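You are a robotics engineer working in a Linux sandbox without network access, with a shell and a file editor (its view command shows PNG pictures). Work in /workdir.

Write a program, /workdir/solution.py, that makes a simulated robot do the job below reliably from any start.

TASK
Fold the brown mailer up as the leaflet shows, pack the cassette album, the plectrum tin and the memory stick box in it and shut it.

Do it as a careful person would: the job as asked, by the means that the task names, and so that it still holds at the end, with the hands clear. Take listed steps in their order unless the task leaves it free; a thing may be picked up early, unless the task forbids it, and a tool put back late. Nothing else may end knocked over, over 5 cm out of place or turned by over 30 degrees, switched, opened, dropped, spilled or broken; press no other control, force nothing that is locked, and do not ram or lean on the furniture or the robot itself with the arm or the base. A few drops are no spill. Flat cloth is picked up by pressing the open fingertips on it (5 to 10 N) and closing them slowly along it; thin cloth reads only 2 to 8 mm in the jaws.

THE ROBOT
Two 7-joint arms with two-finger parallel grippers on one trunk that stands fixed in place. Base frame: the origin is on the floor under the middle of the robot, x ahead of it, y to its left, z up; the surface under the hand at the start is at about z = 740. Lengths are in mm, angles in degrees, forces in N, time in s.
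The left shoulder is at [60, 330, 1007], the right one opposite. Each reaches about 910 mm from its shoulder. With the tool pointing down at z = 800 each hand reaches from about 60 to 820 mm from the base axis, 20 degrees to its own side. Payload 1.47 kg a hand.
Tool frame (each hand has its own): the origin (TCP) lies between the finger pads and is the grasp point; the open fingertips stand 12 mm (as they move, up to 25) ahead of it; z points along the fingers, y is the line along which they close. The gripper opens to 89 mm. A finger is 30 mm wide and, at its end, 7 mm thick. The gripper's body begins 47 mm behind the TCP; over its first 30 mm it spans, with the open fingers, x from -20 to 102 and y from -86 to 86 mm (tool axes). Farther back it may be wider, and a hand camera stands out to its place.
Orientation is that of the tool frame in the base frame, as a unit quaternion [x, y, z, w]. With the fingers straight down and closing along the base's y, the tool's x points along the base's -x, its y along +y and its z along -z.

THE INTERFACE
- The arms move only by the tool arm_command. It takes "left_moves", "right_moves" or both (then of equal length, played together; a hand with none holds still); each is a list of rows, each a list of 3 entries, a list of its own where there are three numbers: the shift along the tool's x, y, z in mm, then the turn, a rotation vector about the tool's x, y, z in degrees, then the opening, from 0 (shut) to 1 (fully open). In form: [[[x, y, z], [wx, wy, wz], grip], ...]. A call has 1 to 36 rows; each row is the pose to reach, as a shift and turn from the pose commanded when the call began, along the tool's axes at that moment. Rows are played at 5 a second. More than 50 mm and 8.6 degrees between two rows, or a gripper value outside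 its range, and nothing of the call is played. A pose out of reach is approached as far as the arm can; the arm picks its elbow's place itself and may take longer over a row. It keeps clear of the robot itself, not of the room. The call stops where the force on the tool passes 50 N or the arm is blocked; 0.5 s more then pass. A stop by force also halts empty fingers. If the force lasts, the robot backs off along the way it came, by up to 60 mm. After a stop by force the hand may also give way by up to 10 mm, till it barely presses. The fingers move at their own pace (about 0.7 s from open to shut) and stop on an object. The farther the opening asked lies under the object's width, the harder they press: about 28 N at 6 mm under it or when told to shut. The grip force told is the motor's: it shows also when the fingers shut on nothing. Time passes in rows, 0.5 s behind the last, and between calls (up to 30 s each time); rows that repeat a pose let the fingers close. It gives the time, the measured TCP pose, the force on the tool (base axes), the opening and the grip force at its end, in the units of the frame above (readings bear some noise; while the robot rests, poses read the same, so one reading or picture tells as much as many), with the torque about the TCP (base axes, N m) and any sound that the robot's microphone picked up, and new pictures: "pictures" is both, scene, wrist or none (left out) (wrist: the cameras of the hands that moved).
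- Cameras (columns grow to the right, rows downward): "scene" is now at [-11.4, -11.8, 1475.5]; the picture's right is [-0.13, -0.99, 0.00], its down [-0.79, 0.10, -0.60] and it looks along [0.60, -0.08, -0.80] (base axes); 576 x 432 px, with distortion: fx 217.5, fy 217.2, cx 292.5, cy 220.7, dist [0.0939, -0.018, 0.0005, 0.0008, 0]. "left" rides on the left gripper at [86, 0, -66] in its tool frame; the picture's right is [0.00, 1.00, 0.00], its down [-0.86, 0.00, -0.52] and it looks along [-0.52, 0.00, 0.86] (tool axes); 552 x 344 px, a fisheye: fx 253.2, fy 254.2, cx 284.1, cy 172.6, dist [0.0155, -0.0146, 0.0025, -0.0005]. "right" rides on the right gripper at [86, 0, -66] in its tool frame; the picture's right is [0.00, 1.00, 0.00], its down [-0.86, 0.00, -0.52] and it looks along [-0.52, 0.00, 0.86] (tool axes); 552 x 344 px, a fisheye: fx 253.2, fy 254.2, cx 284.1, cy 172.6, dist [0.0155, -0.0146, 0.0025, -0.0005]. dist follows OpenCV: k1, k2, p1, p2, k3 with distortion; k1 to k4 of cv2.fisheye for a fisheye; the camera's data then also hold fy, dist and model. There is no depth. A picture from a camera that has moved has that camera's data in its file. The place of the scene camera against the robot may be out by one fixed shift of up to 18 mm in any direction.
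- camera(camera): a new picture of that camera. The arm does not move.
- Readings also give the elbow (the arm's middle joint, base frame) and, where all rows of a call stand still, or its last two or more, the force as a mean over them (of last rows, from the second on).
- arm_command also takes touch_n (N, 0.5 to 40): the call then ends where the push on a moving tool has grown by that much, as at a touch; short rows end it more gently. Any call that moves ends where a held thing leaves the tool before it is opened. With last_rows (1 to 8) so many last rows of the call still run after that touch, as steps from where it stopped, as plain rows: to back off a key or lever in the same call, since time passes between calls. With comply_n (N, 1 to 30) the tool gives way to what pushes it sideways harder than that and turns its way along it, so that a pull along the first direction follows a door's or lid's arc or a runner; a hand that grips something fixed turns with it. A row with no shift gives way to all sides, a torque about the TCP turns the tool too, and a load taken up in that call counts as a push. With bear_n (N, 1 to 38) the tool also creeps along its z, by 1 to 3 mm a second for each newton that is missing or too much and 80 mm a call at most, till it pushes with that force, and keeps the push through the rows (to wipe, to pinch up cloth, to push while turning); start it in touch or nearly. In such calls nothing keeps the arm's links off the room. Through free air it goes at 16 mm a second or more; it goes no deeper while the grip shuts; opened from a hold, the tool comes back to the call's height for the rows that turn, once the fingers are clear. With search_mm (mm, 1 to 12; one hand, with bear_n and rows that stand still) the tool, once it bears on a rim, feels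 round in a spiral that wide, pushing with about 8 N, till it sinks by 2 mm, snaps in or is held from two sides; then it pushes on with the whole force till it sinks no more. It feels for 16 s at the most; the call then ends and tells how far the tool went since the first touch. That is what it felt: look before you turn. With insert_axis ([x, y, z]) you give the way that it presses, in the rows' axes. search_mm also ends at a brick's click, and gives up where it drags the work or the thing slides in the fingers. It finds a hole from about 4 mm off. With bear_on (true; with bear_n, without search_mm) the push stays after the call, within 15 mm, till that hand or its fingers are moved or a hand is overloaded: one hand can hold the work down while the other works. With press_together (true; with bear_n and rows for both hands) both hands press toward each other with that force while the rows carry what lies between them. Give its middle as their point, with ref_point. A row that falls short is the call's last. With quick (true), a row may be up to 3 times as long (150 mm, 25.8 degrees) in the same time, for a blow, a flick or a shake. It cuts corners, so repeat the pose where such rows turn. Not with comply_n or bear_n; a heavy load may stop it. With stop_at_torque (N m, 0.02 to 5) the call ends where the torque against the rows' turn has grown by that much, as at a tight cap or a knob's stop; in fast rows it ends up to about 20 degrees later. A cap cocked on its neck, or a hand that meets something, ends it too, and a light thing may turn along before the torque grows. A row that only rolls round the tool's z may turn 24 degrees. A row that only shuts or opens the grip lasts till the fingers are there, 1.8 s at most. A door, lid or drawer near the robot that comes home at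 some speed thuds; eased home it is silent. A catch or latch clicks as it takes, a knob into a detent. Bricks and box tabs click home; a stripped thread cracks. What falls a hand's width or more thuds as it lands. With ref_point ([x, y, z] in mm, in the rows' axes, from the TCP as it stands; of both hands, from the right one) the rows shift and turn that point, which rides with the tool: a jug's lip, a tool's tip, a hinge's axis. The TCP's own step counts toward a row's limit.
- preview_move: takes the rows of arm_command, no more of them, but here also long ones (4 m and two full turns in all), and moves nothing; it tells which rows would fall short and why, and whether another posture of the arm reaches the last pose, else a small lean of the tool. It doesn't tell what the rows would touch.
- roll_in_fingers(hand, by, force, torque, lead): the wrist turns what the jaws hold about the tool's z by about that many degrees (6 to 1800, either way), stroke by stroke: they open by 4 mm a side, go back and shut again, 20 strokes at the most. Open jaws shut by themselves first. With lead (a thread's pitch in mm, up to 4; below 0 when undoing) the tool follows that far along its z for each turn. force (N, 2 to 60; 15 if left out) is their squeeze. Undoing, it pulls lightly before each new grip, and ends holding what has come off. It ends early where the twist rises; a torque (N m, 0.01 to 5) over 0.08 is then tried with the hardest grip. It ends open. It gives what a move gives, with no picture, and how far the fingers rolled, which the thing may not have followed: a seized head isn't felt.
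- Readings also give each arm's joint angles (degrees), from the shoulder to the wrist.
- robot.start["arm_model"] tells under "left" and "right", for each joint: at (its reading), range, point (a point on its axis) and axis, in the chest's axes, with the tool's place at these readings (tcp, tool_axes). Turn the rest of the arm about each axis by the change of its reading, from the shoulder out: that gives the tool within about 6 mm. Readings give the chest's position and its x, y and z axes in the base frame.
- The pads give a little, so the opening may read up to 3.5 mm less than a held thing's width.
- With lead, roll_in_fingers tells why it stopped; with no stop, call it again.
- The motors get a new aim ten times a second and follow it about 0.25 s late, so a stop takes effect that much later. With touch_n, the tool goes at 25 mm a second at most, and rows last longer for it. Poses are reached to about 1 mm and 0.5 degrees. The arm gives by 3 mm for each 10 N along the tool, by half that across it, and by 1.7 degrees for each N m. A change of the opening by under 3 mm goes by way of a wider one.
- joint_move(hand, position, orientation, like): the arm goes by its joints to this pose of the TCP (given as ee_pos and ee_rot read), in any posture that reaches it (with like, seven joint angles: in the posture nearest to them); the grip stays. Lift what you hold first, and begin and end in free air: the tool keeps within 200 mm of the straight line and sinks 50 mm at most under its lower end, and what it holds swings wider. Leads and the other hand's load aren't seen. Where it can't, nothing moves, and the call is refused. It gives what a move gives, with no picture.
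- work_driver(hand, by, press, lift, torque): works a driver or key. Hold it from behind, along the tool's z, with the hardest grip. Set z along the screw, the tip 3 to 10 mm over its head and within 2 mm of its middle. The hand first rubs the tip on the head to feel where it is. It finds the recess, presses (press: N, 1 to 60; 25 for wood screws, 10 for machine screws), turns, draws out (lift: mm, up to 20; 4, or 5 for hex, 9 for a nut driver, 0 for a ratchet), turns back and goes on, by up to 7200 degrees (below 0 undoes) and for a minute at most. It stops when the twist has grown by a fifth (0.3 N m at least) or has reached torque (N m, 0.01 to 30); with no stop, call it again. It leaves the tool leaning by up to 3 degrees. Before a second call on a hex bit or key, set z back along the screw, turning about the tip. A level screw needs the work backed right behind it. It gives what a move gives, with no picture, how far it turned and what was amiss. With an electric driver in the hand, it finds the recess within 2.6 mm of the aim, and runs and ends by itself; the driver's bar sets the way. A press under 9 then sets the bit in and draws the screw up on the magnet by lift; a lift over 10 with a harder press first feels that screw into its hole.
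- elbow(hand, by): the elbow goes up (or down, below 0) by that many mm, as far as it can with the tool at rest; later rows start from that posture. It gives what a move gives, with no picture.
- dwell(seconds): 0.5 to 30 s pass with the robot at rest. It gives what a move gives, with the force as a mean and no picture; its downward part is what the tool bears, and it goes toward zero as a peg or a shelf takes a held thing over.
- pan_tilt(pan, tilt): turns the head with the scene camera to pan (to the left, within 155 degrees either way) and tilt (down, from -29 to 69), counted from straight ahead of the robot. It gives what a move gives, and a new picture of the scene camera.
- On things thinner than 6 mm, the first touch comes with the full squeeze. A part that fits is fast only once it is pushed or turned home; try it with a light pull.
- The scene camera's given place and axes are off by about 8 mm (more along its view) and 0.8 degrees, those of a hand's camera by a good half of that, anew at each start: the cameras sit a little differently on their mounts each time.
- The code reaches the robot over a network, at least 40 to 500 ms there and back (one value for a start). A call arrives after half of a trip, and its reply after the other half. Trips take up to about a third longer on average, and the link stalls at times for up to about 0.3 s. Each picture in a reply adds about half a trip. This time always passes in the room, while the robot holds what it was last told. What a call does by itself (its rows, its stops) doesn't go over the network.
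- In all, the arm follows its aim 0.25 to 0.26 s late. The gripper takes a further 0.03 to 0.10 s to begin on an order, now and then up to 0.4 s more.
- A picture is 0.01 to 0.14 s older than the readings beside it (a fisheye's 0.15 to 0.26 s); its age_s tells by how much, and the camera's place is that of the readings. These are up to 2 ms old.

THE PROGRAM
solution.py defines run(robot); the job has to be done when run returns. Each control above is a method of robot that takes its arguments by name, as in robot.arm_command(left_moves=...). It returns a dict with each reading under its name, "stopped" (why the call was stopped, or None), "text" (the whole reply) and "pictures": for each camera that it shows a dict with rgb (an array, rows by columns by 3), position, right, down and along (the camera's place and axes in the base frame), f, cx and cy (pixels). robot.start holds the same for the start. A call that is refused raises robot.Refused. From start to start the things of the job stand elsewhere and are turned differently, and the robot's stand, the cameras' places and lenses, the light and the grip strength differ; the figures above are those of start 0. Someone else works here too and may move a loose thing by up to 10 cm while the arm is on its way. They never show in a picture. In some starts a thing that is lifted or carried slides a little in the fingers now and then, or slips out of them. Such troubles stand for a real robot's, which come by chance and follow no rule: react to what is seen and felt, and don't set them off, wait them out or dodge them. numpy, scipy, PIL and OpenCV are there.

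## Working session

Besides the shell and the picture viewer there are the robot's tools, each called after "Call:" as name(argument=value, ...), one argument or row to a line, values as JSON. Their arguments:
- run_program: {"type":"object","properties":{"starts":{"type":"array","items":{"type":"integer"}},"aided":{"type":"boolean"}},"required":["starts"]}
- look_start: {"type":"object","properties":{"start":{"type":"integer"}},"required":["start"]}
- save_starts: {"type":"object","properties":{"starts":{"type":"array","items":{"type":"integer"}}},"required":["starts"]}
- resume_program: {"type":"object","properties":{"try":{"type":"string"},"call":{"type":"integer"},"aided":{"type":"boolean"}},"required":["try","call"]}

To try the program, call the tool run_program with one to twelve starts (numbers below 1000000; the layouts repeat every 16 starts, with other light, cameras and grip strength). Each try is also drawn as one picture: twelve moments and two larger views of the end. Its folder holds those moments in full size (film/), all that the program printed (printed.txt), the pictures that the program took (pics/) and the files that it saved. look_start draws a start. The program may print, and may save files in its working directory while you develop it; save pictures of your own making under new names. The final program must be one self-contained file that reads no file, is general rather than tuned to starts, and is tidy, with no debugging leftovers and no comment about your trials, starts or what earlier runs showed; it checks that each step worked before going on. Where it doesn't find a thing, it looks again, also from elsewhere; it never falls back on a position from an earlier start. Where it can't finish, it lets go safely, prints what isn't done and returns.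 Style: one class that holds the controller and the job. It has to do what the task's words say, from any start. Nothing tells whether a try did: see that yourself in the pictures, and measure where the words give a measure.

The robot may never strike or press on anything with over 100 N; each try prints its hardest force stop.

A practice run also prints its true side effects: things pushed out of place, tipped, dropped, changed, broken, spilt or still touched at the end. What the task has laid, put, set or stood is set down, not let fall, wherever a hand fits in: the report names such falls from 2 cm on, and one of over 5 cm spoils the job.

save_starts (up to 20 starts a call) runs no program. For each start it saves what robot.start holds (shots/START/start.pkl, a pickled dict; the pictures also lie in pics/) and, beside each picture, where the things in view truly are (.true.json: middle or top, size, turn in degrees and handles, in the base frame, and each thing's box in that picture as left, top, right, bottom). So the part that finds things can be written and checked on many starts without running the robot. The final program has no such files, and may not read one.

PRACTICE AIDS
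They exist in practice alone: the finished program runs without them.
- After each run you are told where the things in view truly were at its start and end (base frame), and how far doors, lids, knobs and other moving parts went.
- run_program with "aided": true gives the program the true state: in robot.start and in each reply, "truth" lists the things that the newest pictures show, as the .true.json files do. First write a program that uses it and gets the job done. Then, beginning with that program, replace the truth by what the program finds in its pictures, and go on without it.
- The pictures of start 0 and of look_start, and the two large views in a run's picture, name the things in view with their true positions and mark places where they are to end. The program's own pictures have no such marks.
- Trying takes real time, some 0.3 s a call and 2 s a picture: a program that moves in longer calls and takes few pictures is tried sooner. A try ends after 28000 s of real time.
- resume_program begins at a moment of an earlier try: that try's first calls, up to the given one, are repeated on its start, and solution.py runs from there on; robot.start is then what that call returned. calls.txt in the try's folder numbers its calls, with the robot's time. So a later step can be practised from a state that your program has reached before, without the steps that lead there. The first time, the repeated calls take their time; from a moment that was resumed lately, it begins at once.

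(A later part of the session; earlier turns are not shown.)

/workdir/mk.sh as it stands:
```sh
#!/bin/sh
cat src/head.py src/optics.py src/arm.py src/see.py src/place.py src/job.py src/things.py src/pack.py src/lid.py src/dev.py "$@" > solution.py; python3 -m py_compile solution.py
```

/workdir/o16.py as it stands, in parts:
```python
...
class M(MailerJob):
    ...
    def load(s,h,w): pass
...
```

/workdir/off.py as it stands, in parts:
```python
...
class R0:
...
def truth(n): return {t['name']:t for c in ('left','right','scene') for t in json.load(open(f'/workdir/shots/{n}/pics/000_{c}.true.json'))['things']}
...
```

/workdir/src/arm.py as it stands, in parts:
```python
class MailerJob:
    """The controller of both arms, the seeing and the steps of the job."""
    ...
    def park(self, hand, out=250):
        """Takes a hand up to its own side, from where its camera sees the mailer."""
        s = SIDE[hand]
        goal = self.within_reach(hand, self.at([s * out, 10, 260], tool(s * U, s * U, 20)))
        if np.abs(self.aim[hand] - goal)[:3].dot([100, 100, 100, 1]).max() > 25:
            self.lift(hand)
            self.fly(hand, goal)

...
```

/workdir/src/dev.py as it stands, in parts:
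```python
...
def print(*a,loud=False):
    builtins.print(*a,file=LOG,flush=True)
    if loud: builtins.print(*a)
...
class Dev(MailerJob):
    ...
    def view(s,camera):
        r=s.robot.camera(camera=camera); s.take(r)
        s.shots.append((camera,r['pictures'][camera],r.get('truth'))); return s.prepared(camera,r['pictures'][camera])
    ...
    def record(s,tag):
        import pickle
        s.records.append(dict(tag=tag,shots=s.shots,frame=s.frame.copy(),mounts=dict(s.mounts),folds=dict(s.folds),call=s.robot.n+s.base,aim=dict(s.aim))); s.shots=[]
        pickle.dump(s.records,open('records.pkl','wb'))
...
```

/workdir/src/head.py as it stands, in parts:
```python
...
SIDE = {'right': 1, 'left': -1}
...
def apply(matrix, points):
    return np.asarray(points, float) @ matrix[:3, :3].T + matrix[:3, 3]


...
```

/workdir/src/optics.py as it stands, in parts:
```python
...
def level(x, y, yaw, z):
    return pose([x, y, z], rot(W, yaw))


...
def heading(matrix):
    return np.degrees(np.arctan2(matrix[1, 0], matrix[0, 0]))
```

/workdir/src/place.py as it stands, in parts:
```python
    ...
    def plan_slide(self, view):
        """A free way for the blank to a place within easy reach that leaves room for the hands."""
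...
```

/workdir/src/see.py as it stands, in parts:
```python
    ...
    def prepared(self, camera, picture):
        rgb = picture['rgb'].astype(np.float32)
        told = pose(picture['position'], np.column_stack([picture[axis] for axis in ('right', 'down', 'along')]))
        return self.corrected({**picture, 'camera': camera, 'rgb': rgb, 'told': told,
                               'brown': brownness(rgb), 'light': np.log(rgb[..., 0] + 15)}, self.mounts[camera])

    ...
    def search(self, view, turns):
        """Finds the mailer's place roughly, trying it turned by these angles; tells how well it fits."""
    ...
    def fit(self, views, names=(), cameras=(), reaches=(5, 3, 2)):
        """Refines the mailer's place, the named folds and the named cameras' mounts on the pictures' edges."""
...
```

View /workdir/v/a.png

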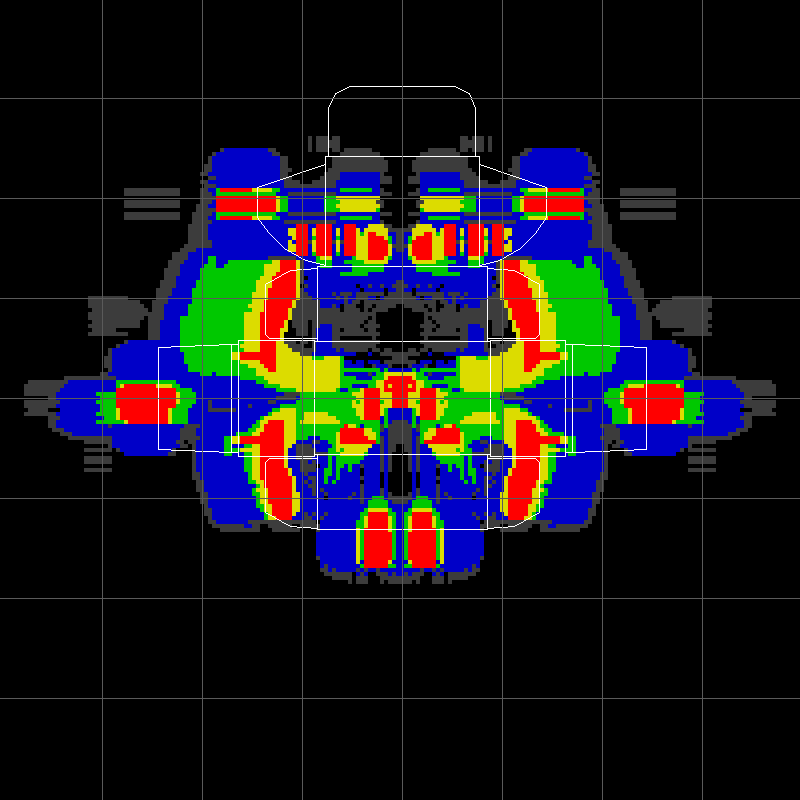

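```bash
cd /workdir && cat o8.py; cat o4.py | head -30; ls runs | awk -F_ '{print $1}' | uniq -c | awk '$1>3'; python3 - <<'E'
import json
for t in json.load(open('/workdir/shots/9/pics/000_scene.true.json'))['things']:
    if 'mailer ' not in t['name']: print({k:t[k] for k in t if k in('name','centre','size','yaw','top')})
E
```

```text
from off import *
def pic(path):
    d=json.load(open(path+'.json')); d['rgb']=np.array(Image.open(path+'.png').convert('RGB')); return d
if __name__=='__main__':
  ims=[]
  for n,path in ((10,'runs/067_start10/pics/004_scene'),(7,'runs/067_start7/pics/004_scene')):
    j=MailerJob(R0(n)); p=pic(path); 
    ref=R0(n).start['pictures']['scene']; 
    v=j.prepared('scene',{**ref,'rgb':p['rgb']})
    j.search(v,range(-180,180,4)); j.fit([v])
    way,g=j.plan_slide(v); p=way[-1]; things,top=j.debug
    im0=np.uint8(np.nan_to_num(j.from_above(v,'rgb'))); im=im0.copy(); im[things>0]=im[things>0]//2+np.uint8([120,0,0]); im[(top==0)&(things==0)]=(0,0,90)
    im=cv2.resize(im,None,fx=3,fy=3,interpolation=cv2.INTER_NEAREST); im0=cv2.resize(im0,None,fx=3,fy=3)
    for _,o in panels({}).values():
        q=apply(level(*p,0),np.c_[o,np.zeros(len(o))])[:,:2]
        cv2.polylines(im,[np.int32((q-MAP[0,0])[:,::-1]/CELL*3)],True,(0,255,0))
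    ims+=[np.ascontiguousarray(i[::-1,::-1][:-120,135:-135]) for i in (im0,im)]
  montage(ims,'v/a.png',2)
from off import *
ims=[]
for n in range(16):
    r=R0(n); j=MailerJob(r)
    v=j.prepared('scene',r.start['pictures']['scene'])
    j.search(v,range(-180,180,4)); j.fit([v]); m=truth(n)['brown mailer']; print(n,j.frame[:2,3]-m['centre'][:2],end=' ')
    t=time.time(); p=j.plan_slide(v)[-1]; things,top=j.debug
    im=np.uint8(np.nan_to_num(j.from_above(v,'rgb'))); im[things>0]=im[things>0]//2+np.uint8([120,0,0]); im[(top==0)&(things==0)]=(0,0,90)
    im=cv2.resize(im,None,fx=2,fy=2,interpolation=cv2.INTER_NEAREST)
    for _,o in panels({}).values():
        q=apply(level(*p,0),np.c_[o,np.zeros(len(o))])[:,:2]
        cv2.polylines(im,[np.int32((q-MAP[0,0])[:,::-1]/CELL*2)],True,(0,255,0))
    im=np.ascontiguousarray(im[::-1,::-1][:,90:-90]); cv2.putText(im,str(n),(5,25),0,0.8,(255,255,0),2); ims.append(im)
print(time.time()-t)
montage(ims,'v/a.png',4,(390,390))
      4 075
      6 079
      4 084
{'name': 'brown mailer', 'centre': [604.0, -122.0, 741.0], 'size': [176.0, 113.0, 3.0], 'yaw': -39.0}
{'name': 'cassette album', 'centre': [693.0, 179.0, 774.0], 'size': [109.0, 17.0, 69.0], 'yaw': 1.0}
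{'name': 'plectrum tin', 'centre': [527.0, -392.0, 748.0], 'size': [62.0, 42.0, 16.0], 'yaw': 69.0}
{'name': 'memory stick box', 'centre': [356.0, -375.0, 748.0], 'size': [85.0, 40.0, 16.0], 'yaw': 14.0}
{'name': 'green-dot piano key', 'centre': [419.0, -491.0, 748.0], 'size': [22.0, 135.0, 16.0], 'yaw': -88.0}
{'name': 'black piano key', 'centre': [440.0, -542.0, 753.0], 'size': [12.0, 94.0, 27.0], 'yaw': -89.0}
{'name': 'yellow-dot piano key', 'centre': [589.0, -498.0, 748.0], 'size': [22.0, 135.0, 16.0], 'yaw': -90.0}
{'name': 'red-dot piano key', 'centre': [419.0, -597.0, 748.0], 'size': [22.0, 135.0, 16.0], 'yaw': -92.0}
{'name': 'black piano key', 'centre': [610.0, -553.0, 753.0], 'size': [12.0, 94.0, 27.0], 'yaw': -92.0}
{'name': 'purple-dot piano key', 'centre': [589.0, -601.0, 748.0], 'size': [22.0, 135.0, 16.0], 'yaw': -88.0}
```

```bash
cd /workdir && cat > x13.py <<'E'
def run(robot):
    j=Dev(robot)
    T=list(robot.start['truth'])
    for hand in SIDE: j.park(hand,400)
    for c in ('left','right','scene'): j.view(c)
    j.record('survey')
E
./mk.sh x13.py
```

```text
(no output)
```

Call:
run_program(
  starts=[0,1,2,3,4,5,6,7],
  aided=true,
)

```text
start 0: the program ran to its end; ended at 11 s after 5 calls; force stops 0; side effects: none; picture: runs/085_start0/film.png
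truly, at the start (base frame, mm): brown mailer middle [457.0, -91.0, 741.0], turned -57.0 degrees; cassette album middle [605.0, 224.0, 774.0], turned 14.0 degrees; brown mailer inside top [460.0, -89.0, 743.0], turned -57.0 degrees; plectrum tin middle [697.0, -332.0, 748.0], turned 170.0 degrees; memory stick box middle [416.0, -341.0, 748.0], turned 29.0 degrees; brown mailer front wall middle [378.0, -142.0, 741.0], turned to -0.0 degrees (shut 90.0, open 0.0); brown mailer left back ear middle [475.0, 52.0, 741.0], turned to 0.0 degrees (shut 90.0, open 0.0); brown mailer right front ear middle [438.0, -234.0, 741.0], turned to -0.0 degrees (shut 90.0, open 0.0); brown mailer left wall top middle [366.0, 49.0, 741.0], turned to 0.0 degrees (shut 90.0, open 0.0); brown mailer left lid wing middle [556.0, 98.0, 741.0], turned to 0.0 degrees (shut 90.0, open 0.0); brown mailer left outer wall middle [389.0, 15.0, 741.0], turned to -0.0 degrees (shut 90.0, open 0.0); brown mailer left inner wall middle [345.0, 83.0, 741.0], turned to 0.0 degrees (shut 90.0, open 0.0); brown mailer left front ear middle [319.0, -48.0, 741.0], turned to -0.0 degrees (shut 90.0, open 0.0); green-dot piano key middle [419.0, -441.0, 748.0], turned -88.0 degrees; brown mailer back wall middle [536.0, -40.0, 741.0], turned to -0.0 degrees (shut 90.0, open 0.0); brown mailer lid middle [613.0, 10.0, 741.0], turned to -0.0 degrees (shut 90.0, open 0.0)
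truly, at the end (base frame, mm): brown mailer middle [457.0, -91.0, 741.0], turned -57.0 degrees; cassette album middle [605.0, 224.0, 774.0], turned 14.0 degrees; brown mailer inside top [460.0, -89.0, 743.0], turned -57.0 degrees; plectrum tin middle [697.0, -332.0, 748.0], turned 170.0 degrees; memory stick box middle [416.0, -341.0, 748.0], turned 29.0 degrees; green-dot piano key middle [419.0, -441.0, 748.0], turned -88.0 degrees; black piano key middle [440.0, -492.0, 753.0], turned -89.0 degrees; red-dot piano key middle [419.0, -547.0, 748.0], turned -92.0 degrees; brown mailer right front ear middle [438.0, -234.0, 741.0], turned to -0.0 degrees (shut 90.0, open 0.0); microphone cradle middle [600.0, 440.0, 763.0], turned -90.0 degrees; blue-dot piano key middle [419.0, -601.0, 748.0], turned -89.0 degrees; yellow-dot piano key middle [589.0, -448.0, 748.0], turned -90.0 degrees; black piano key middle [610.0, -503.0, 753.0], turned -92.0 degrees; brown mailer right inner wall middle [568.0, -265.0, 741.0], turned to 0.0 degrees (shut 90.0, open 0.0); microphone body middle [670.0, 390.0, 799.0], turned -90.0 degrees; purple-dot piano key middle [589.0, -551.0, 748.0], turned -88.0 degrees
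truly, parts that move: brown mailer front wall turns from 90 (shut) to 0 (open) degrees: -0 at the start, -0 to -0 on the way, -0 at the end; brown mailer left back ear turns from 90 (shut) to 0 (open) degrees: 0 at the start, 0 to 0 on the way, 0 at the end; brown mailer right front ear turns from 90 (shut) to 0 (open) degrees: -0 at the start, -0 to -0 on the way, -0 at the end; brown mailer left wall top turns from 90 (shut) to 0 (open) degrees: 0 at the start, 0 to 0 on the way, 0 at the end; brown mailer left lid wing turns from 90 (shut) to 0 (open) degrees: 0 at the start, 0 to 0 on the way, 0 at the end; brown mailer left outer wall turns from 90 (shut) to 0 (open) degrees: -0 at the start, -0 to -0 on the way, -0 at the end; brown mailer left inner wall turns from 90 (shut) to 0 (open) degrees: 0 at the start, 0 to 0 on the way, 0 at the end; brown mailer left front ear turns from 90 (shut) to 0 (open) degrees: -0 at the start, -0 to -0 on the way, -0 at the end

start 1: the program ran to its end; ended at 11 s after 5 calls; force stops 0; side effects: none; picture: runs/085_start1/film.png
truly, at the start (base frame, mm): brown mailer middle [440.0, -29.0, 741.0], turned -99.0 degrees; cassette album middle [639.0, 195.0, 774.0], turned -32.0 degrees; brown mailer inside top [444.0, -30.0, 743.0], turned -99.0 degrees; plectrum tin middle [521.0, -358.0, 748.0], turned 122.0 degrees; memory stick box middle [392.0, -361.0, 748.0], turned 141.0 degrees; brown mailer right inner wall middle [408.0, -234.0, 741.0], turned to 0.0 degrees (shut 90.0, open 0.0); brown mailer right wall top middle [414.0, -194.0, 741.0], turned to 0.0 degrees (shut 90.0, open 0.0); brown mailer right outer wall middle [421.0, -154.0, 741.0], turned to -0.0 degrees (shut 90.0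, open 0.0); brown mailer right back ear middle [515.0, -153.0, 741.0], turned to 0.0 degrees (shut 90.0, open 0.0); brown mailer left front ear middle [365.0, 94.0, 741.0], turned to -0.0 degrees (shut 90.0, open 0.0); brown mailer right front ear middle [332.0, -124.0, 741.0], turned to -0.0 degrees (shut 90.0, open 0.0); brown mailer left outer wall middle [459.0, 95.0, 741.0], turned to -0.0 degrees (shut 90.0, open 0.0); brown mailer front wall middle [347.0, -15.0, 741.0], turned to -0.0 degrees (shut 90.0, open 0.0); brown mailer left wall top middle [466.0, 135.0, 741.0], turned to 0.0 degrees (shut 90.0, open 0.0); green-dot piano key middle [370.0, -441.0, 748.0], turned -88.0 degrees; brown mailer right lid wing middle [608.0, -162.0, 741.0], turned to 0.0 degrees (shut 90.0, open 0.0)
truly, at the end (base frame, mm): brown mailer middle [440.0, -29.0, 741.0], turned -99.0 degrees; cassette album middle [639.0, 195.0, 774.0], turned -32.0 degrees; brown mailer inside top [444.0, -30.0, 743.0], turned -99.0 degrees; plectrum tin middle [521.0, -358.0, 748.0], turned 122.0 degrees; memory stick box middle [392.0, -361.0, 748.0], turned 141.0 degrees; green-dot piano key middle [370.0, -441.0, 748.0], turned -88.0 degrees; black piano key middle [390.0, -492.0, 753.0], turned -89.0 degrees; microphone cradle middle [550.0, 440.0, 763.0], turned -90.0 degrees; red-dot piano key middle [370.0, -547.0, 748.0], turned -92.0 degrees; yellow-dot piano key middle [540.0, -448.0, 748.0], turned -90.0 degrees; microphone body middle [620.0, 390.0, 799.0], turned -90.0 degrees; brown mailer right inner wall middle [408.0, -234.0, 741.0], turned to 0.0 degrees (shut 90.0, open 0.0); black piano key middle [560.0, -503.0, 753.0], turned -92.0 degrees; blue-dot piano key middle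 [370.0, -601.0, 748.0], turned -89.0 degrees; purple-dot piano key middle [540.0, -550.0, 748.0], turned -88.0 degrees; brown mailer right wall top middle [414.0, -194.0, 741.0], turned to 0.0 degrees (shut 90.0, open 0.0)
truly, parts that move: brown mailer right inner wall turns from 90 (shut) to 0 (open) degrees: 0 at the start, 0 to 0 on the way, 0 at the end; brown mailer right wall top turns from 90 (shut) to 0 (open) degrees: 0 at the start, 0 to 0 on the way, 0 at the end; brown mailer right outer wall turns from 90 (shut) to 0 (open) degrees: -0 at the start, -0 to -0 on the way, -0 at the end; brown mailer right back ear turns from 90 (shut) to 0 (open) degrees: 0 at the start, 0 to 0 on the way, 0 at the end; brown mailer left front ear turns from 90 (shut) to 0 (open) degrees: -0 at the start, -0 to -0 on the way, -0 at the end; brown mailer right front ear turns from 90 (shut) to 0 (open) degrees: -0 at the start, -0 to -0 on the way, -0 at the end; brown mailer left outer wall turns from 90 (shut) to 0 (open) degrees: -0 at the start, -0 to -0 on the way, -0 at the end; brown mailer front wall turns from 90 (shut) to 0 (open) degrees: -0 at the start, -0 to -0 on the way, -0 at the end

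start 2: the program ran to its end; ended at 11 s after 5 calls; force stops 0; side effects: none; picture: runs/085_start2/film.png
truly, at the start (base frame, mm): brown mailer middle [502.0, 99.0, 741.0], turned -105.0 degrees; cassette album middle [769.0, 272.0, 774.0], turned -34.0 degrees; brown mailer inside top [506.0, 98.0, 743.0], turned -105.0 degrees; plectrum tin middle [553.0, -129.0, 748.0], turned 42.0 degrees; memory stick box middle [522.0, -217.0, 748.0], turned 23.0 degrees; brown mailer left front ear middle [442.0, 230.0, 741.0], turned to -0.0 degrees (shut 90.0, open 0.0); brown mailer left outer wall middle [535.0, 221.0, 741.0], turned to -0.0 degrees (shut 90.0, open 0.0); brown mailer front wall middle [411.0, 124.0, 741.0], turned to -0.0 degrees (shut 90.0, open 0.0); brown mailer left wall top middle [546.0, 260.0, 741.0], turned to 0.0 degrees (shut 90.0, open 0.0); brown mailer left inner wall middle [557.0, 299.0, 741.0], turned to 0.0 degrees (shut 90.0, open 0.0); brown mailer left back ear middle [620.0, 181.0, 741.0], turned to 0.0 degrees (shut 90.0, open 0.0); brown mailer back wall middle [593.0, 74.0, 741.0], turned to -0.0 degrees (shut 90.0, open 0.0); brown mailer right front ear middle [383.0, 18.0, 741.0], turned to -0.0 degrees (shut 90.0, open 0.0); brown mailer right outer wall middle [468.0, -22.0, 741.0], turned to -0.0 degrees (shut 90.0, open 0.0); brown mailer right inner wall middle [447.0, -100.0, 741.0], turned to 0.0 degrees (shut 90.0, open 0.0); brown mailer right wall top middle [457.0, -62.0, 741.0], turned to 0.0 degrees (shut 90.0, open 0.0)
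truly, at the end (base frame, mm): brown mailer middle [502.0, 99.0, 741.0], turned -105.0 degrees; cassette album middle [769.0, 272.0, 774.0], turned -34.0 degrees; brown mailer inside top [506.0, 98.0, 743.0], turned -105.0 degrees; plectrum tin middle [553.0, -129.0, 748.0], turned 42.0 degrees; memory stick box middle [522.0, -217.0, 748.0], turned 23.0 degrees; red-dot piano key middle [419.0, -397.0, 748.0], turned -92.0 degrees; blue-dot piano key middle [419.0, -451.0, 748.0], turned -89.0 degrees; black piano key middle [440.0, -342.0, 753.0], turned -89.0 degrees; green-dot piano key middle [419.0, -291.0, 748.0], turned -88.0 degrees; purple-dot piano key middle [589.0, -401.0, 748.0], turned -88.0 degrees; brown mailer left front ear middle [442.0, 230.0, 741.0], turned to -0.0 degrees (shut 90.0, open 0.0); brown mailer left inner wall middle [557.0, 299.0, 741.0], turned to 0.0 degrees (shut 90.0, open 0.0); black piano key middle [610.0, -457.0, 753.0], turned -91.0 degrees; cover strip middle [366.0, -630.0, 749.0], turned -89.0 degrees; black piano key middle [610.0, -353.0, 753.0], turned -92.0 degrees; yellow-dot piano key middle [589.0, -298.0, 748.0], turned -90.0 degrees
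truly, parts that move: brown mailer left front ear turns from 90 (shut) to 0 (open) degrees: -0 at the start, -0 to -0 on the way, -0 at the end; brown mailer left outer wall turns from 90 (shut) to 0 (open) degrees: -0 at the start, -0 to -0 on the way, -0 at the end; brown mailer front wall turns from 90 (shut) to 0 (open) degrees: -0 at the start, -0 to -0 on the way, -0 at the end; brown mailer left wall top turns from 90 (shut) to 0 (open) degrees: 0 at the start, 0 to 0 on the way, 0 at the end; brown mailer left inner wall turns from 90 (shut) to 0 (open) degrees: 0 at the start, 0 to 0 on the way, 0 at the end; brown mailer left back ear turns from 90 (shut) to 0 (open) degrees: 0 at the start, 0 to 0 on the way, 0 at the end; brown mailer back wall turns from 90 (shut) to 0 (open) degrees: -0 at the start, -0 to -0 on the way, -0 at the end; brown mailer right front ear turns from 90 (shut) to 0 (open) degrees: -0 at the start, -0 to -0 on the way, -0 at the end

start 3: the program ran to its end; ended at 10 s after 5 calls; force stops 0; side effects: none; picture: runs/085_start3/film.png
truly, at the start (base frame, mm): brown mailer middle [375.0, 81.0, 741.0], turned -78.0 degrees; cassette album middle [490.0, 367.0, 774.0], turned -24.0 degrees; brown mailer inside top [379.0, 82.0, 743.0], turned -78.0 degrees; plectrum tin middle [305.0, -125.0, 748.0], turned 96.0 degrees; memory stick box middle [640.0, -194.0, 748.0], turned 30.0 degrees; brown mailer right inner wall middle [417.0, -122.0, 741.0], turned to 0.0 degrees (shut 90.0, open 0.0); brown mailer right wall top middle [409.0, -83.0, 741.0], turned to 0.0 degrees (shut 90.0, open 0.0); brown mailer right outer wall middle [401.0, -43.0, 741.0], turned to -0.0 degrees (shut 90.0, open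 0.0); brown mailer left back ear middle [443.0, 208.0, 741.0], turned to 0.0 degrees (shut 90.0, open 0.0); brown mailer right back ear middle [488.0, -8.0, 741.0], turned to 0.0 degrees (shut 90.0, open 0.0); brown mailer left outer wall middle [349.0, 204.0, 741.0], turned to -0.0 degrees (shut 90.0, open 0.0); brown mailer left wall top middle [341.0, 244.0, 741.0], turned to 0.0 degrees (shut 90.0, open 0.0); brown mailer back wall middle [467.0, 100.0, 741.0], turned to -0.0 degrees (shut 90.0, open 0.0); brown mailer left lid wing middle [535.0, 222.0, 741.0], turned to 0.0 degrees (shut 90.0, open 0.0); brown mailer right front ear middle [307.0, -46.0, 741.0], turned to -0.0 degrees (shut 90.0, open 0.0); brown mailer left inner wall middle [333.0, 283.0, 741.0], turned to 0.0 degrees (shut 90.0, open 0.0)
truly, at the end (base frame, mm): brown mailer middle [375.0, 81.0, 741.0], turned -78.0 degrees; cassette album middle [490.0, 367.0, 774.0], turned -24.0 degrees; brown mailer inside top [379.0, 82.0, 743.0], turned -78.0 degrees; plectrum tin middle [305.0, -125.0, 748.0], turned 96.0 degrees; memory stick box middle [640.0, -194.0, 748.0], turned 30.0 degrees; black piano key middle [390.0, -392.0, 753.0], turned -89.0 degrees; red-dot piano key middle [369.0, -447.0, 748.0], turned -92.0 degrees; green-dot piano key middle [369.0, -341.0, 748.0], turned -88.0 degrees; blue-dot piano key middle [369.0, -501.0, 748.0], turned -89.0 degrees; purple-dot piano key middle [539.0, -451.0, 748.0], turned -88.0 degrees; brown mailer left inner wall middle [333.0, 283.0, 741.0], turned to 0.0 degrees (shut 90.0, open 0.0); yellow-dot piano key middle [539.0, -348.0, 748.0], turned -90.0 degrees; black piano key middle [560.0, -403.0, 753.0], turned -92.0 degrees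; brown mailer left wall top middle [341.0, 244.0, 741.0], turned to 0.0 degrees (shut 90.0, open 0.0); microphone cradle middle [550.0, 540.0, 763.0], turned -90.0 degrees; black piano key middle [560.0, -507.0, 753.0], turned -91.0 degrees
truly, parts that move: brown mailer right inner wall turns from 90 (shut) to 0 (open) degrees: 0 at the start, 0 to 0 on the way, 0 at the end; brown mailer right wall top turns from 90 (shut) to 0 (open) degrees: 0 at the start, 0 to 0 on the way, 0 at the end; brown mailer right outer wall turns from 90 (shut) to 0 (open) degrees: -0 at the start, -0 to -0 on the way, -0 at the end; brown mailer left back ear turns from 90 (shut) to 0 (open) degrees: 0 at the start, 0 to 0 on the way, 0 at the end; brown mailer right back ear turns from 90 (shut) to 0 (open) degrees: 0 at the start, 0 to 0 on the way, 0 at the end; brown mailer left outer wall turns from 90 (shut) to 0 (open) degrees: -0 at the start, -0 to -0 on the way, -0 at the end; brown mailer left wall top turns from 90 (shut) to 0 (open) degrees: 0 at the start, 0 to 0 on the way, 0 at the end; brown mailer back wall turns from 90 (shut) to 0 (open) degrees: -0 at the start, -0 to -0 on the way, -0 at the end

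start 4: the program ran to its end; ended at 11 s after 5 calls; force stops 0; side effects: none; picture: runs/085_start4/film.png
truly, at the start (base frame, mm): brown mailer middle [465.0, -108.0, 741.0], turned -96.0 degrees; cassette album middle [680.0, 163.0, 774.0], turned -20.0 degrees; brown mailer inside top [469.0, -109.0, 743.0], turned -96.0 degrees; plectrum tin middle [628.0, -349.0, 748.0], turned -155.0 degrees; memory stick box middle [530.0, -354.0, 748.0], turned -99.0 degrees; brown mailer left outer wall middle [478.0, 17.0, 741.0], turned to -0.0 degrees (shut 90.0, open 0.0); brown mailer left wall top middle [482.0, 58.0, 741.0], turned to 0.0 degrees (shut 90.0, open 0.0); brown mailer left inner wall middle [486.0, 98.0, 741.0], turned to 0.0 degrees (shut 90.0, open 0.0); brown mailer left back ear middle [568.0, -8.0, 741.0], turned to 0.0 degrees (shut 90.0, open 0.0); brown mailer left front ear middle [384.0, 10.0, 741.0], turned to -0.0 degrees (shut 90.0, open 0.0); brown mailer back wall middle [559.0, -118.0, 741.0], turned to -0.0 degrees (shut 90.0, open 0.0); brown mailer front wall middle [372.0, -99.0, 741.0], turned to -0.0 degrees (shut 90.0, open 0.0); brown mailer left lid wing middle [660.0, -22.0, 741.0], turned to 0.0 degrees (shut 90.0, open 0.0); brown mailer lid middle [651.0, -127.0, 741.0], turned to -0.0 degrees (shut 90.0, open 0.0); brown mailer right wall top middle [449.0, -275.0, 741.0], turned to 0.0 degrees (shut 90.0, open 0.0); brown mailer right outer wall middle [453.0, -234.0, 741.0], turned to -0.0 degrees (shut 90.0, open 0.0)
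truly, at the end (base frame, mm): brown mailer middle [465.0, -108.0, 741.0], turned -96.0 degrees; cassette album middle [680.0, 163.0, 774.0], turned -20.0 degrees; brown mailer inside top [469.0, -109.0, 743.0], turned -96.0 degrees; plectrum tin middle [628.0, -349.0, 748.0], turned -155.0 degrees; memory stick box middle [530.0, -354.0, 748.0], turned -99.0 degrees; green-dot piano key middle [470.0, -440.0, 748.0], turned -88.0 degrees; black piano key middle [490.0, -492.0, 753.0], turned -89.0 degrees; brown mailer right inner wall middle [445.0, -315.0, 741.0], turned to 0.0 degrees (shut 90.0, open 0.0); red-dot piano key middle [470.0, -547.0, 748.0], turned -92.0 degrees; brown mailer right wall top middle [449.0, -275.0, 741.0], turned to 0.0 degrees (shut 90.0, open 0.0); brown mailer right outer wall middle [453.0, -234.0, 741.0], turned to -0.0 degrees (shut 90.0, open 0.0); blue-dot piano key middle [470.0, -601.0, 748.0], turned -89.0 degrees; brown mailer right front ear middle [362.0, -209.0, 741.0], turned to -0.0 degrees (shut 90.0, open 0.0); yellow-dot piano key middle [640.0, -448.0, 748.0], turned -90.0 degrees; microphone cradle middle [650.0, 440.0, 763.0], turned -90.0 degrees; brown mailer right back ear middle [546.0, -227.0, 741.0], turned to 0.0 degrees (shut 90.0, open 0.0)
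truly, parts that move: brown mailer left outer wall turns from 90 (shut) to 0 (open) degrees: -0 at the start, -0 to -0 on the way, -0 at the end; brown mailer left wall top turns from 90 (shut) to 0 (open) degrees: 0 at the start, 0 to 0 on the way, 0 at the end; brown mailer left inner wall turns from 90 (shut) to 0 (open) degrees: 0 at the start, 0 to 0 on the way, 0 at the end; brown mailer left back ear turns from 90 (shut) to 0 (open) degrees: 0 at the start, 0 to 0 on the way, 0 at the end; brown mailer left front ear turns from 90 (shut) to 0 (open) degrees: -0 at the start, -0 to -0 on the way, -0 at the end; brown mailer back wall turns from 90 (shut) to 0 (open) degrees: -0 at the start, -0 to -0 on the way, -0 at the end; brown mailer front wall turns from 90 (shut) to 0 (open) degrees: -0 at the start, -0 to -0 on the way, -0 at the end; brown mailer left lid wing turns from 90 (shut) to 0 (open) degrees: 0 at the start, 0 to 0 on the way, 0 at the end

start 5: the program ran to its end; ended at 11 s after 5 calls; force stops 0; side effects: none; picture: runs/085_start5/film.png
truly, at the start (base frame, mm): brown mailer middle [350.0, 21.0, 741.0], turned -108.0 degrees; cassette album middle [579.0, 330.0, 774.0], turned -32.0 degrees; brown mailer inside top [354.0, 19.0, 743.0], turned -108.0 degrees; plectrum tin middle [633.0, -265.0, 748.0], turned -140.0 degrees; memory stick box middle [424.0, -240.0, 748.0], turned 9.0 degrees; brown mailer left lid wing middle [560.0, 62.0, 741.0], turned to 0.0 degrees (shut 90.0, open 0.0); brown mailer left back ear middle [473.0, 96.0, 741.0], turned to 0.0 degrees (shut 90.0, open 0.0); brown mailer left inner wall middle [415.0, 217.0, 741.0], turned to 0.0 degrees (shut 90.0, open 0.0); brown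 mailer left wall top middle [403.0, 179.0, 741.0], turned to 0.0 degrees (shut 90.0, open 0.0); brown mailer left outer wall middle [390.0, 140.0, 741.0], turned to -0.0 degrees (shut 90.0, open 0.0); brown mailer lid middle [528.0, -38.0, 741.0], turned to -0.0 degrees (shut 90.0, open 0.0); brown mailer right back ear middle [404.0, -113.0, 741.0], turned to 0.0 degrees (shut 90.0, open 0.0); brown mailer right lid wing middle [494.0, -137.0, 741.0], turned to 0.0 degrees (shut 90.0, open 0.0); brown mailer back wall middle [440.0, -9.0, 741.0], turned to -0.0 degrees (shut 90.0, open 0.0); brown mailer tuck flap middle [612.0, -65.0, 741.0], turned to -0.0 degrees (shut 90.0, open 0.0); microphone body middle [620.0, 490.0, 799.0], turned -90.0 degrees
truly, at the end (base frame, mm): brown mailer middle [350.0, 21.0, 741.0], turned -108.0 degrees; cassette album middle [579.0, 330.0, 774.0], turned -32.0 degrees; brown mailer inside top [354.0, 19.0, 743.0], turned -108.0 degrees; plectrum tin middle [633.0, -265.0, 748.0], turned -140.0 degrees; memory stick box middle [424.0, -240.0, 748.0], turned 9.0 degrees; black piano key middle [390.0, -392.0, 753.0], turned -89.0 degrees; red-dot piano key middle [370.0, -447.0, 748.0], turned -92.0 degrees; green-dot piano key middle [370.0, -341.0, 748.0], turned -88.0 degrees; blue-dot piano key middle [370.0, -501.0, 748.0], turned -89.0 degrees; purple-dot piano key middle [540.0, -450.0, 748.0], turned -88.0 degrees; yellow-dot piano key middle [540.0, -348.0, 748.0], turned -90.0 degrees; black piano key middle [560.0, -403.0, 753.0], turned -92.0 degrees; microphone cradle middle [550.0, 540.0, 763.0], turned -90.0 degrees; black piano key middle [560.0, -506.0, 753.0], turned -91.0 degrees; microphone body middle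 [620.0, 490.0, 799.0], turned -90.0 degrees; brown mailer left inner wall middle [415.0, 217.0, 741.0], turned to 0.0 degrees (shut 90.0, open 0.0)
truly, parts that move: brown mailer left lid wing turns from 90 (shut) to 0 (open) degrees: 0 at the start, 0 to 0 on the way, 0 at the end; brown mailer left back ear turns from 90 (shut) to 0 (open) degrees: 0 at the start, 0 to 0 on the way, 0 at the end; brown mailer left inner wall turns from 90 (shut) to 0 (open) degrees: 0 at the start, 0 to 0 on the way, 0 at the end; brown mailer left wall top turns from 90 (shut) to 0 (open) degrees: 0 at the start, 0 to 0 on the way, 0 at the end; brown mailer left outer wall turns from 90 (shut) to 0 (open) degrees: -0 at the start, -0 to -0 on the way, -0 at the end; brown mailer lid turns from 90 (shut) to 0 (open) degrees: -0 at the start, -0 to -0 on the way, -0 at the end; brown mailer right back ear turns from 90 (shut) to 0 (open) degrees: 0 at the start, 0 to 0 on the way, 0 at the end; brown mailer right lid wing turns from 90 (shut) to 0 (open) degrees: 0 at the start, 0 to 0 on the way, 0 at the end

start 6: the program ran to its end; ended at 10 s after 5 calls; force stops 0; side effects: none; picture: runs/085_start6/film.png
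truly, at the start (base frame, mm): brown mailer middle [539.0, 29.0, 741.0], turned -102.0 degrees; cassette album middle [694.0, 200.0, 774.0], turned -29.0 degrees; brown mailer inside top [543.0, 28.0, 743.0], turned -102.0 degrees; plectrum tin middle [468.0, -345.0, 748.0], turned 103.0 degrees; memory stick box middle [675.0, -238.0, 748.0], turned 62.0 degrees; brown mailer left front ear middle [471.0, 156.0, 741.0], turned to -0.0 degrees (shut 90.0, open 0.0); brown mailer front wall middle [447.0, 49.0, 741.0], turned to -0.0 degrees (shut 90.0, open 0.0); brown mailer left outer wall middle [565.0, 152.0, 741.0], turned to -0.0 degrees (shut 90.0, open 0.0); brown mailer left wall top middle [574.0, 192.0, 741.0], turned to 0.0 degrees (shut 90.0, open 0.0); brown mailer left inner wall middle [582.0, 231.0, 741.0], turned to 0.0 degrees (shut 90.0, open 0.0); brown mailer right inner wall middle [495.0, -174.0, 741.0], turned to 0.0 degrees (shut 90.0, open 0.0); brown mailer right wall top middle [503.0, -134.0, 741.0], turned to 0.0 degrees (shut 90.0, open 0.0); brown mailer right front ear middle [425.0, -59.0, 741.0], turned to -0.0 degrees (shut 90.0, open 0.0); green-dot piano key middle [470.0, -440.0, 748.0], turned -88.0 degrees; brown mailer left back ear middle [652.0, 117.0, 741.0], turned to 0.0 degrees (shut 90.0, open 0.0); brown mailer right outer wall middle [512.0, -94.0, 741.0], turned to -0.0 degrees (shut 90.0, open 0.0)
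truly, at the end (base frame, mm): brown mailer middle [539.0, 29.0, 741.0], turned -102.0 degrees; cassette album middle [694.0, 200.0, 774.0], turned -29.0 degrees; brown mailer inside top [543.0, 28.0, 743.0], turned -102.0 degrees; plectrum tin middle [468.0, -345.0, 748.0], turned 103.0 degrees; memory stick box middle [675.0, -238.0, 748.0], turned 62.0 degrees; green-dot piano key middle [470.0, -440.0, 748.0], turned -88.0 degrees; black piano key middle [490.0, -492.0, 753.0], turned -89.0 degrees; red-dot piano key middle [470.0, -547.0, 748.0], turned -92.0 degrees; blue-dot piano key middle [470.0, -601.0, 748.0], turned -89.0 degrees; yellow-dot piano key middle [640.0, -448.0, 748.0], turned -90.0 degrees; microphone cradle middle [650.0, 440.0, 763.0], turned -90.0 degrees; brown mailer right inner wall middle [495.0, -174.0, 741.0], turned to 0.0 degrees (shut 90.0, open 0.0); brown mailer left inner wall middle [582.0, 231.0, 741.0], turned to 0.0 degrees (shut 90.0, open 0.0); brown mailer left front ear middle [471.0, 156.0, 741.0], turned to -0.0 degrees (shut 90.0, open 0.0); black piano key middle [660.0, -503.0, 753.0], turned -92.0 degrees; purple-dot piano key middle [640.0, -550.0, 748.0], turned -88.0 degrees
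truly, parts that move: brown mailer left front ear turns from 90 (shut) to 0 (open) degrees: -0 at the start, -0 to -0 on the way, -0 at the end; brown mailer front wall turns from 90 (shut) to 0 (open) degrees: -0 at the start, -0 to -0 on the way, -0 at the end; brown mailer left outer wall turns from 90 (shut) to 0 (open) degrees: -0 at the start, -0 to -0 on the way, -0 at the end; brown mailer left wall top turns from 90 (shut) to 0 (open) degrees: 0 at the start, 0 to 0 on the way, 0 at the end; brown mailer left inner wall turns from 90 (shut) to 0 (open) degrees: 0 at the start, 0 to 0 on the way, 0 at the end; brown mailer right inner wall turns from 90 (shut) to 0 (open) degrees: 0 at the start, 0 to 0 on the way, 0 at the end; brown mailer right wall top turns from 90 (shut) to 0 (open) degrees: 0 at the start, 0 to 0 on the way, 0 at the end; brown mailer right front ear turns from 90 (shut) to 0 (open) degrees: -0 at the start, -0 to -0 on the way, -0 at the end

start 7: the program ran to its end; ended at 10 s after 5 calls; force stops 0; side effects: none; picture: runs/085_start7/film.png
truly, at the start (base frame, mm): brown mailer middle [555.0, 129.0, 741.0], turned -108.0 degrees; cassette album middle [668.0, 421.0, 774.0], turned -12.0 degrees; brown mailer inside top [559.0, 127.0, 743.0], turned -108.0 degrees; plectrum tin middle [683.0, -122.0, 748.0], turned -76.0 degrees; memory stick box middle [424.0, -164.0, 748.0], turned 37.0 degrees; brown mailer right inner wall middle [491.0, -68.0, 741.0], turned to 0.0 degrees (shut 90.0, open 0.0); brown mailer right wall top middle [504.0, -30.0, 741.0], turned to 0.0 degrees (shut 90.0, open 0.0); brown mailer right outer wall middle [516.0, 9.0, 741.0], turned to -0.0 degrees (shut 90.0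, open 0.0); green-dot piano key middle [469.0, -291.0, 748.0], turned -88.0 degrees; brown mailer right front ear middle [433.0, 52.0, 741.0], turned to -0.0 degrees (shut 90.0, open 0.0); brown mailer right back ear middle [609.0, -5.0, 741.0], turned to 0.0 degrees (shut 90.0, open 0.0); black piano key middle [490.0, -342.0, 753.0], turned -89.0 degrees; brown mailer front wall middle [466.0, 158.0, 741.0], turned to -0.0 degrees (shut 90.0, open 0.0); brown mailer left front ear middle [502.0, 262.0, 741.0], turned to -0.0 degrees (shut 90.0, open 0.0); yellow-dot piano key middle [639.0, -298.0, 748.0], turned -90.0 degrees; brown mailer right lid wing middle [700.0, -29.0, 741.0], turned to 0.0 degrees (shut 90.0, open 0.0)
truly, at the end (base frame, mm): brown mailer middle [555.0, 129.0, 741.0], turned -108.0 degrees; cassette album middle [668.0, 421.0, 774.0], turned -12.0 degrees; brown mailer inside top [559.0, 127.0, 743.0], turned -108.0 degrees; plectrum tin middle [683.0, -122.0, 748.0], turned -76.0 degrees; memory stick box middle [424.0, -164.0, 748.0], turned 37.0 degrees; red-dot piano key middle [469.0, -397.0, 748.0], turned -92.0 degrees; blue-dot piano key middle [469.0, -451.0, 748.0], turned -89.0 degrees; black piano key middle [490.0, -342.0, 753.0], turned -89.0 degrees; green-dot piano key middle [469.0, -291.0, 748.0], turned -88.0 degrees; brown mailer left front ear middle [502.0, 262.0, 741.0], turned to -0.0 degrees (shut 90.0, open 0.0); cover strip middle [416.0, -630.0, 749.0], turned -89.0 degrees; purple-dot piano key middle [639.0, -401.0, 748.0], turned -88.0 degrees; brown mailer left inner wall middle [620.0, 325.0, 741.0], turned to 0.0 degrees (shut 90.0, open 0.0); brown mailer left wall top middle [607.0, 287.0, 741.0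], turned to 0.0 degrees (shut 90.0, open 0.0); piano frame middle [563.0, -632.0, 768.0], turned -90.0 degrees; yellow-dot piano key middle [639.0, -298.0, 748.0], turned -90.0 degrees
truly, parts that move: brown mailer right inner wall turns from 90 (shut) to 0 (open) degrees: 0 at the start, 0 to 0 on the way, 0 at the end; brown mailer right wall top turns from 90 (shut) to 0 (open) degrees: 0 at the start, 0 to 0 on the way, 0 at the end; brown mailer right outer wall turns from 90 (shut) to 0 (open) degrees: -0 at the start, -0 to -0 on the way, -0 at the end; brown mailer right front ear turns from 90 (shut) to 0 (open) degrees: -0 at the start, -0 to -0 on the way, -0 at the end; brown mailer right back ear turns from 90 (shut) to 0 (open) degrees: 0 at the start, 0 to 0 on the way, 0 at the end; brown mailer front wall turns from 90 (shut) to 0 (open) degrees: -0 at the start, -0 to -0 on the way, -0 at the end; brown mailer left front ear turns from 90 (shut) to 0 (open) degrees: -0 at the start, -0 to -0 on the way, -0 at the end; brown mailer right lid wing turns from 90 (shut) to 0 (open) degrees: 0 at the start, 0 to 0 on the way, 0 at the end
```

```bash
cd /workdir && for d in runs/06[6-9]* runs/07* runs/08[0-4]*; do [ -f $d/calls.txt ] && echo $d $(head -3 $d/calls.txt | awk '{print $4}' | tr '\n' ' ') $(ls $d/pics | head -8 | grep png | tr '\n' ' '); done | grep "joint_move joint_move camera"
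```

```text
runs/067_start10 joint_move joint_move camera 000_left.png 000_right.png 000_scene.png 004_scene.png
runs/067_start12 joint_move joint_move camera 000_left.png 000_right.png 000_scene.png 005_scene.png
runs/067_start7 joint_move joint_move camera 000_left.png 000_right.png 000_scene.png 004_scene.png
runs/069_start12 joint_move joint_move camera 000_left.png 000_right.png 000_scene.png 005_scene.png
runs/069_start7 joint_move joint_move camera 000_left.png 000_right.png 000_scene.png 004_scene.png
runs/070_start12 joint_move joint_move camera 227_right.png 238_scene.png 239_right.png 249_scene.png
runs/071_start12 joint_move joint_move camera 367_left.png 376_scene.png
runs/072_start12 joint_move joint_move camera 378_scene.png 379_left.png 381_scene.png 383_scene.png
runs/073_start12 joint_move joint_move camera 389_left.png 390_scene.png 391_right.png 392_left.png
runs/074_start12 joint_move joint_move camera 368_left.png 395_scene.png 396_left.png 400_scene.png
runs/075_start13 joint_move joint_move camera 000_left.png 000_right.png 000_scene.png 004_scene.png
runs/075_start2 joint_move joint_move camera 000_left.png 000_right.png 000_scene.png 005_scene.png
runs/075_start4 joint_move joint_move camera 000_left.png 000_right.png 000_scene.png 004_scene.png
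runs/075_start8 joint_move joint_move camera 000_left.png 000_right.png 000_scene.png 004_scene.png
runs/076_start12 joint_move joint_move camera 453_left.png 454_scene.png 455_right.png 456_left.png
runs/077_start12 joint_move joint_move camera 454_left.png 455_scene.png 456_right.png 457_left.png
runs/078_start12 joint_move joint_move camera 539_left.png 540_scene.png 541_right.png 542_left.png
runs/079_start0 joint_move joint_move camera 000_left.png 000_right.png 000_scene.png 004_scene.png
runs/079_start1 joint_move joint_move camera 000_left.png 000_right.png 000_scene.png 004_scene.png
runs/079_start13 joint_move joint_move camera 000_left.png 000_right.png 000_scene.png 004_scene.png
runs/079_start3 joint_move joint_move camera 000_left.png 000_right.png 000_scene.png 005_scene.png
runs/079_start5 joint_move joint_move camera 000_left.png 000_right.png 000_scene.png 004_scene.png
runs/079_start8 joint_move joint_move camera 000_left.png 000_right.png 000_scene.png 004_scene.png
runs/080_start13 joint_move joint_move camera 173_right.png 177_scene.png 181_right.png 183_right.png
runs/081_start12 joint_move joint_move camera 631_left.png 640_scene.png 646_scene.png 647_right.png
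runs/082_start12 joint_move joint_move camera 654_left.png 655_scene.png
runs/083_start12 joint_move joint_move camera 655_left.png 656_scene.png 666_scene.png 671_scene.png
runs/084_start16 joint_move joint_move camera 000_left.png 000_right.png 000_scene.png 005_scene.png
runs/084_start23 joint_move joint_move camera 000_left.png 000_right.png 000_scene.png 004_scene.png
runs/084_start25 joint_move joint_move camera 000_left.png 000_right.png 000_scene.png 004_scene.png
runs/084_start29 joint_move joint_move camera 000_left.png 000_right.png 000_scene.png 004_scene.png
```

```bash
cd /workdir && cat > o17.py <<'E'
from off import *
import glob,os
SRC={**{n:f'runs/085_start{n}' for n in range(8)},8:'runs/079_start8',9:'runs/084_start25',10:'runs/067_start10',12:'runs/069_start12',13:'runs/079_start13'}
def survey(n):
    ref=R0(n).start['pictures']['scene']
    if n not in SRC: return ref
    p=sorted(glob.glob(SRC[n]+'/pics/*_scene.png'))[1]
    d=json.load(open(p[:-4]+'.json'))
    return {**ref,**{k:d[k] for k in d if k in ref and k!='rgb'},'rgb':np.array(Image.open(p).convert('RGB'))}
G=np.load('v/ceil.npy'); GP=(np.moveaxis(np.indices(G.shape),0,-1)-100)*4.
def clearance(frame,t):
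    P=np.linalg.inv(level(*t['centre'][:2],t['yaw'],740))@frame
    X=apply(P,np.c_[GP[G<t['size'][2]+3],np.zeros((G<t['size'][2]+3).sum())])[:,:2]
    d=np.abs(X)-np.array(t['size'][:2])/2
    return (np.linalg.norm(np.maximum(d,0),axis=1)+np.minimum(d.max(1),0)).min()
MailerJob.note=lambda s,*a,**k: None
if __name__=='__main__':
  for n in map(int,sys.argv[1:]) if sys.argv[1:] else range(16):
    j=MailerJob(R0(n)); v=j.prepared('scene',survey(n))
    j.search(v,range(-180,180,4)); j.fit([v]); T=truth(n); m=T['brown mailer']
    if n<8: T.update({t['name']:t for _,_,L in pickle.load(open(SRC[n]+'/records.pkl','rb'))[0]['shots'] for t in L})
    err=level(*m['centre'][:2],m['yaw'],740)@np.linalg.inv(j.frame)
    t0=time.time(); way,g=j.plan_slide(v); F=err@level(*way[-1],740)
    c=sorted((round(clearance(F,t)),k) for k,t in T.items() if 'mailer' not in k)
    print(n,np.r_[F[:2,3],heading(F)].round(),len(way),'gain %.1f'%g,c[:3],'%.1fs'%(time.time()-t0))
E
python3 o17.py
```

```text
0 [416.  -1. -90.] 12 gain 7.3 [(-6, 'cassette album'), (28, 'memory stick box'), (97, 'microphone body')] 1.7s
1 [420.   1. -90.] 4 gain 5.0 [(-8, 'cassette album'), (53, 'memory stick box'), (87, 'plectrum tin')] 1.7s
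2 [432.  59. -90.] 8 gain 5.1 [(22, 'plectrum tin'), (31, 'memory stick box'), (58, 'green-dot piano key')] 1.6s
3 [415.  71. -87.] 5 gain 4.4 [(14, 'cassette album'), (22, 'plectrum tin'), (71, 'memory stick box')] 1.7s
4 [455. -28. -90.] 9 gain 9.5 [(-5, 'cassette album'), (50, 'memory stick box'), (109, 'plectrum tin')] 1.7s
5 [420.  81. -93.] 8 gain 24.0 [(22, 'memory stick box'), (32, 'cassette album'), (106, 'microphone body')] 1.6s
6 [449.  -1. -90.] 10 gain 35.0 [(10, 'cassette album'), (25, 'memory stick box'), (34, 'plectrum tin')] 1.6s
7 [465. 149. -78.] 11 gain 43.9 [(36, 'cassette album'), (42, 'memory stick box'), (99, 'plectrum tin')] 1.8s
8 [500.   9. -89.] 8 gain 9.9 [(-8, 'cassette album'), (104, 'plectrum tin'), (115, 'memory stick box')] 1.6s
9 [435. -21. -87.] 18 gain 67.6 [(-5, 'cassette album'), (60, 'memory stick box'), (83, 'plectrum tin')] 1.8s
10 [459.  66. -88.] 13 gain 46.4 [(13, 'cassette album'), (25, 'plectrum tin'), (98, 'memory stick box')] 1.7s
11 [416.  84. -96.] 11 gain 16.5 [(31, 'memory stick box'), (83, 'cassette album'), (92, 'plectrum tin')] 1.6s
12 [372.  34. -84.] 12 gain 10.9 [(14, 'plectrum tin'), (29, 'cassette album'), (30, 'memory stick box')] 1.7s
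13 [426.  40. -67.] 18 gain 36.1 [(-8, 'cassette album'), (54, 'plectrum tin'), (115, 'yellow-dot piano key')] 2.1s
14 [ 431.    2. -101.] 12 gain 17.7 [(32, 'memory stick box'), (63, 'cassette album'), (66, 'plectrum tin')] 1.8s
15 [415.  -1. -89.] 6 gain 2.4 [(10, 'cassette album'), (35, 'plectrum tin'), (45, 'memory stick box')] 1.6s
```

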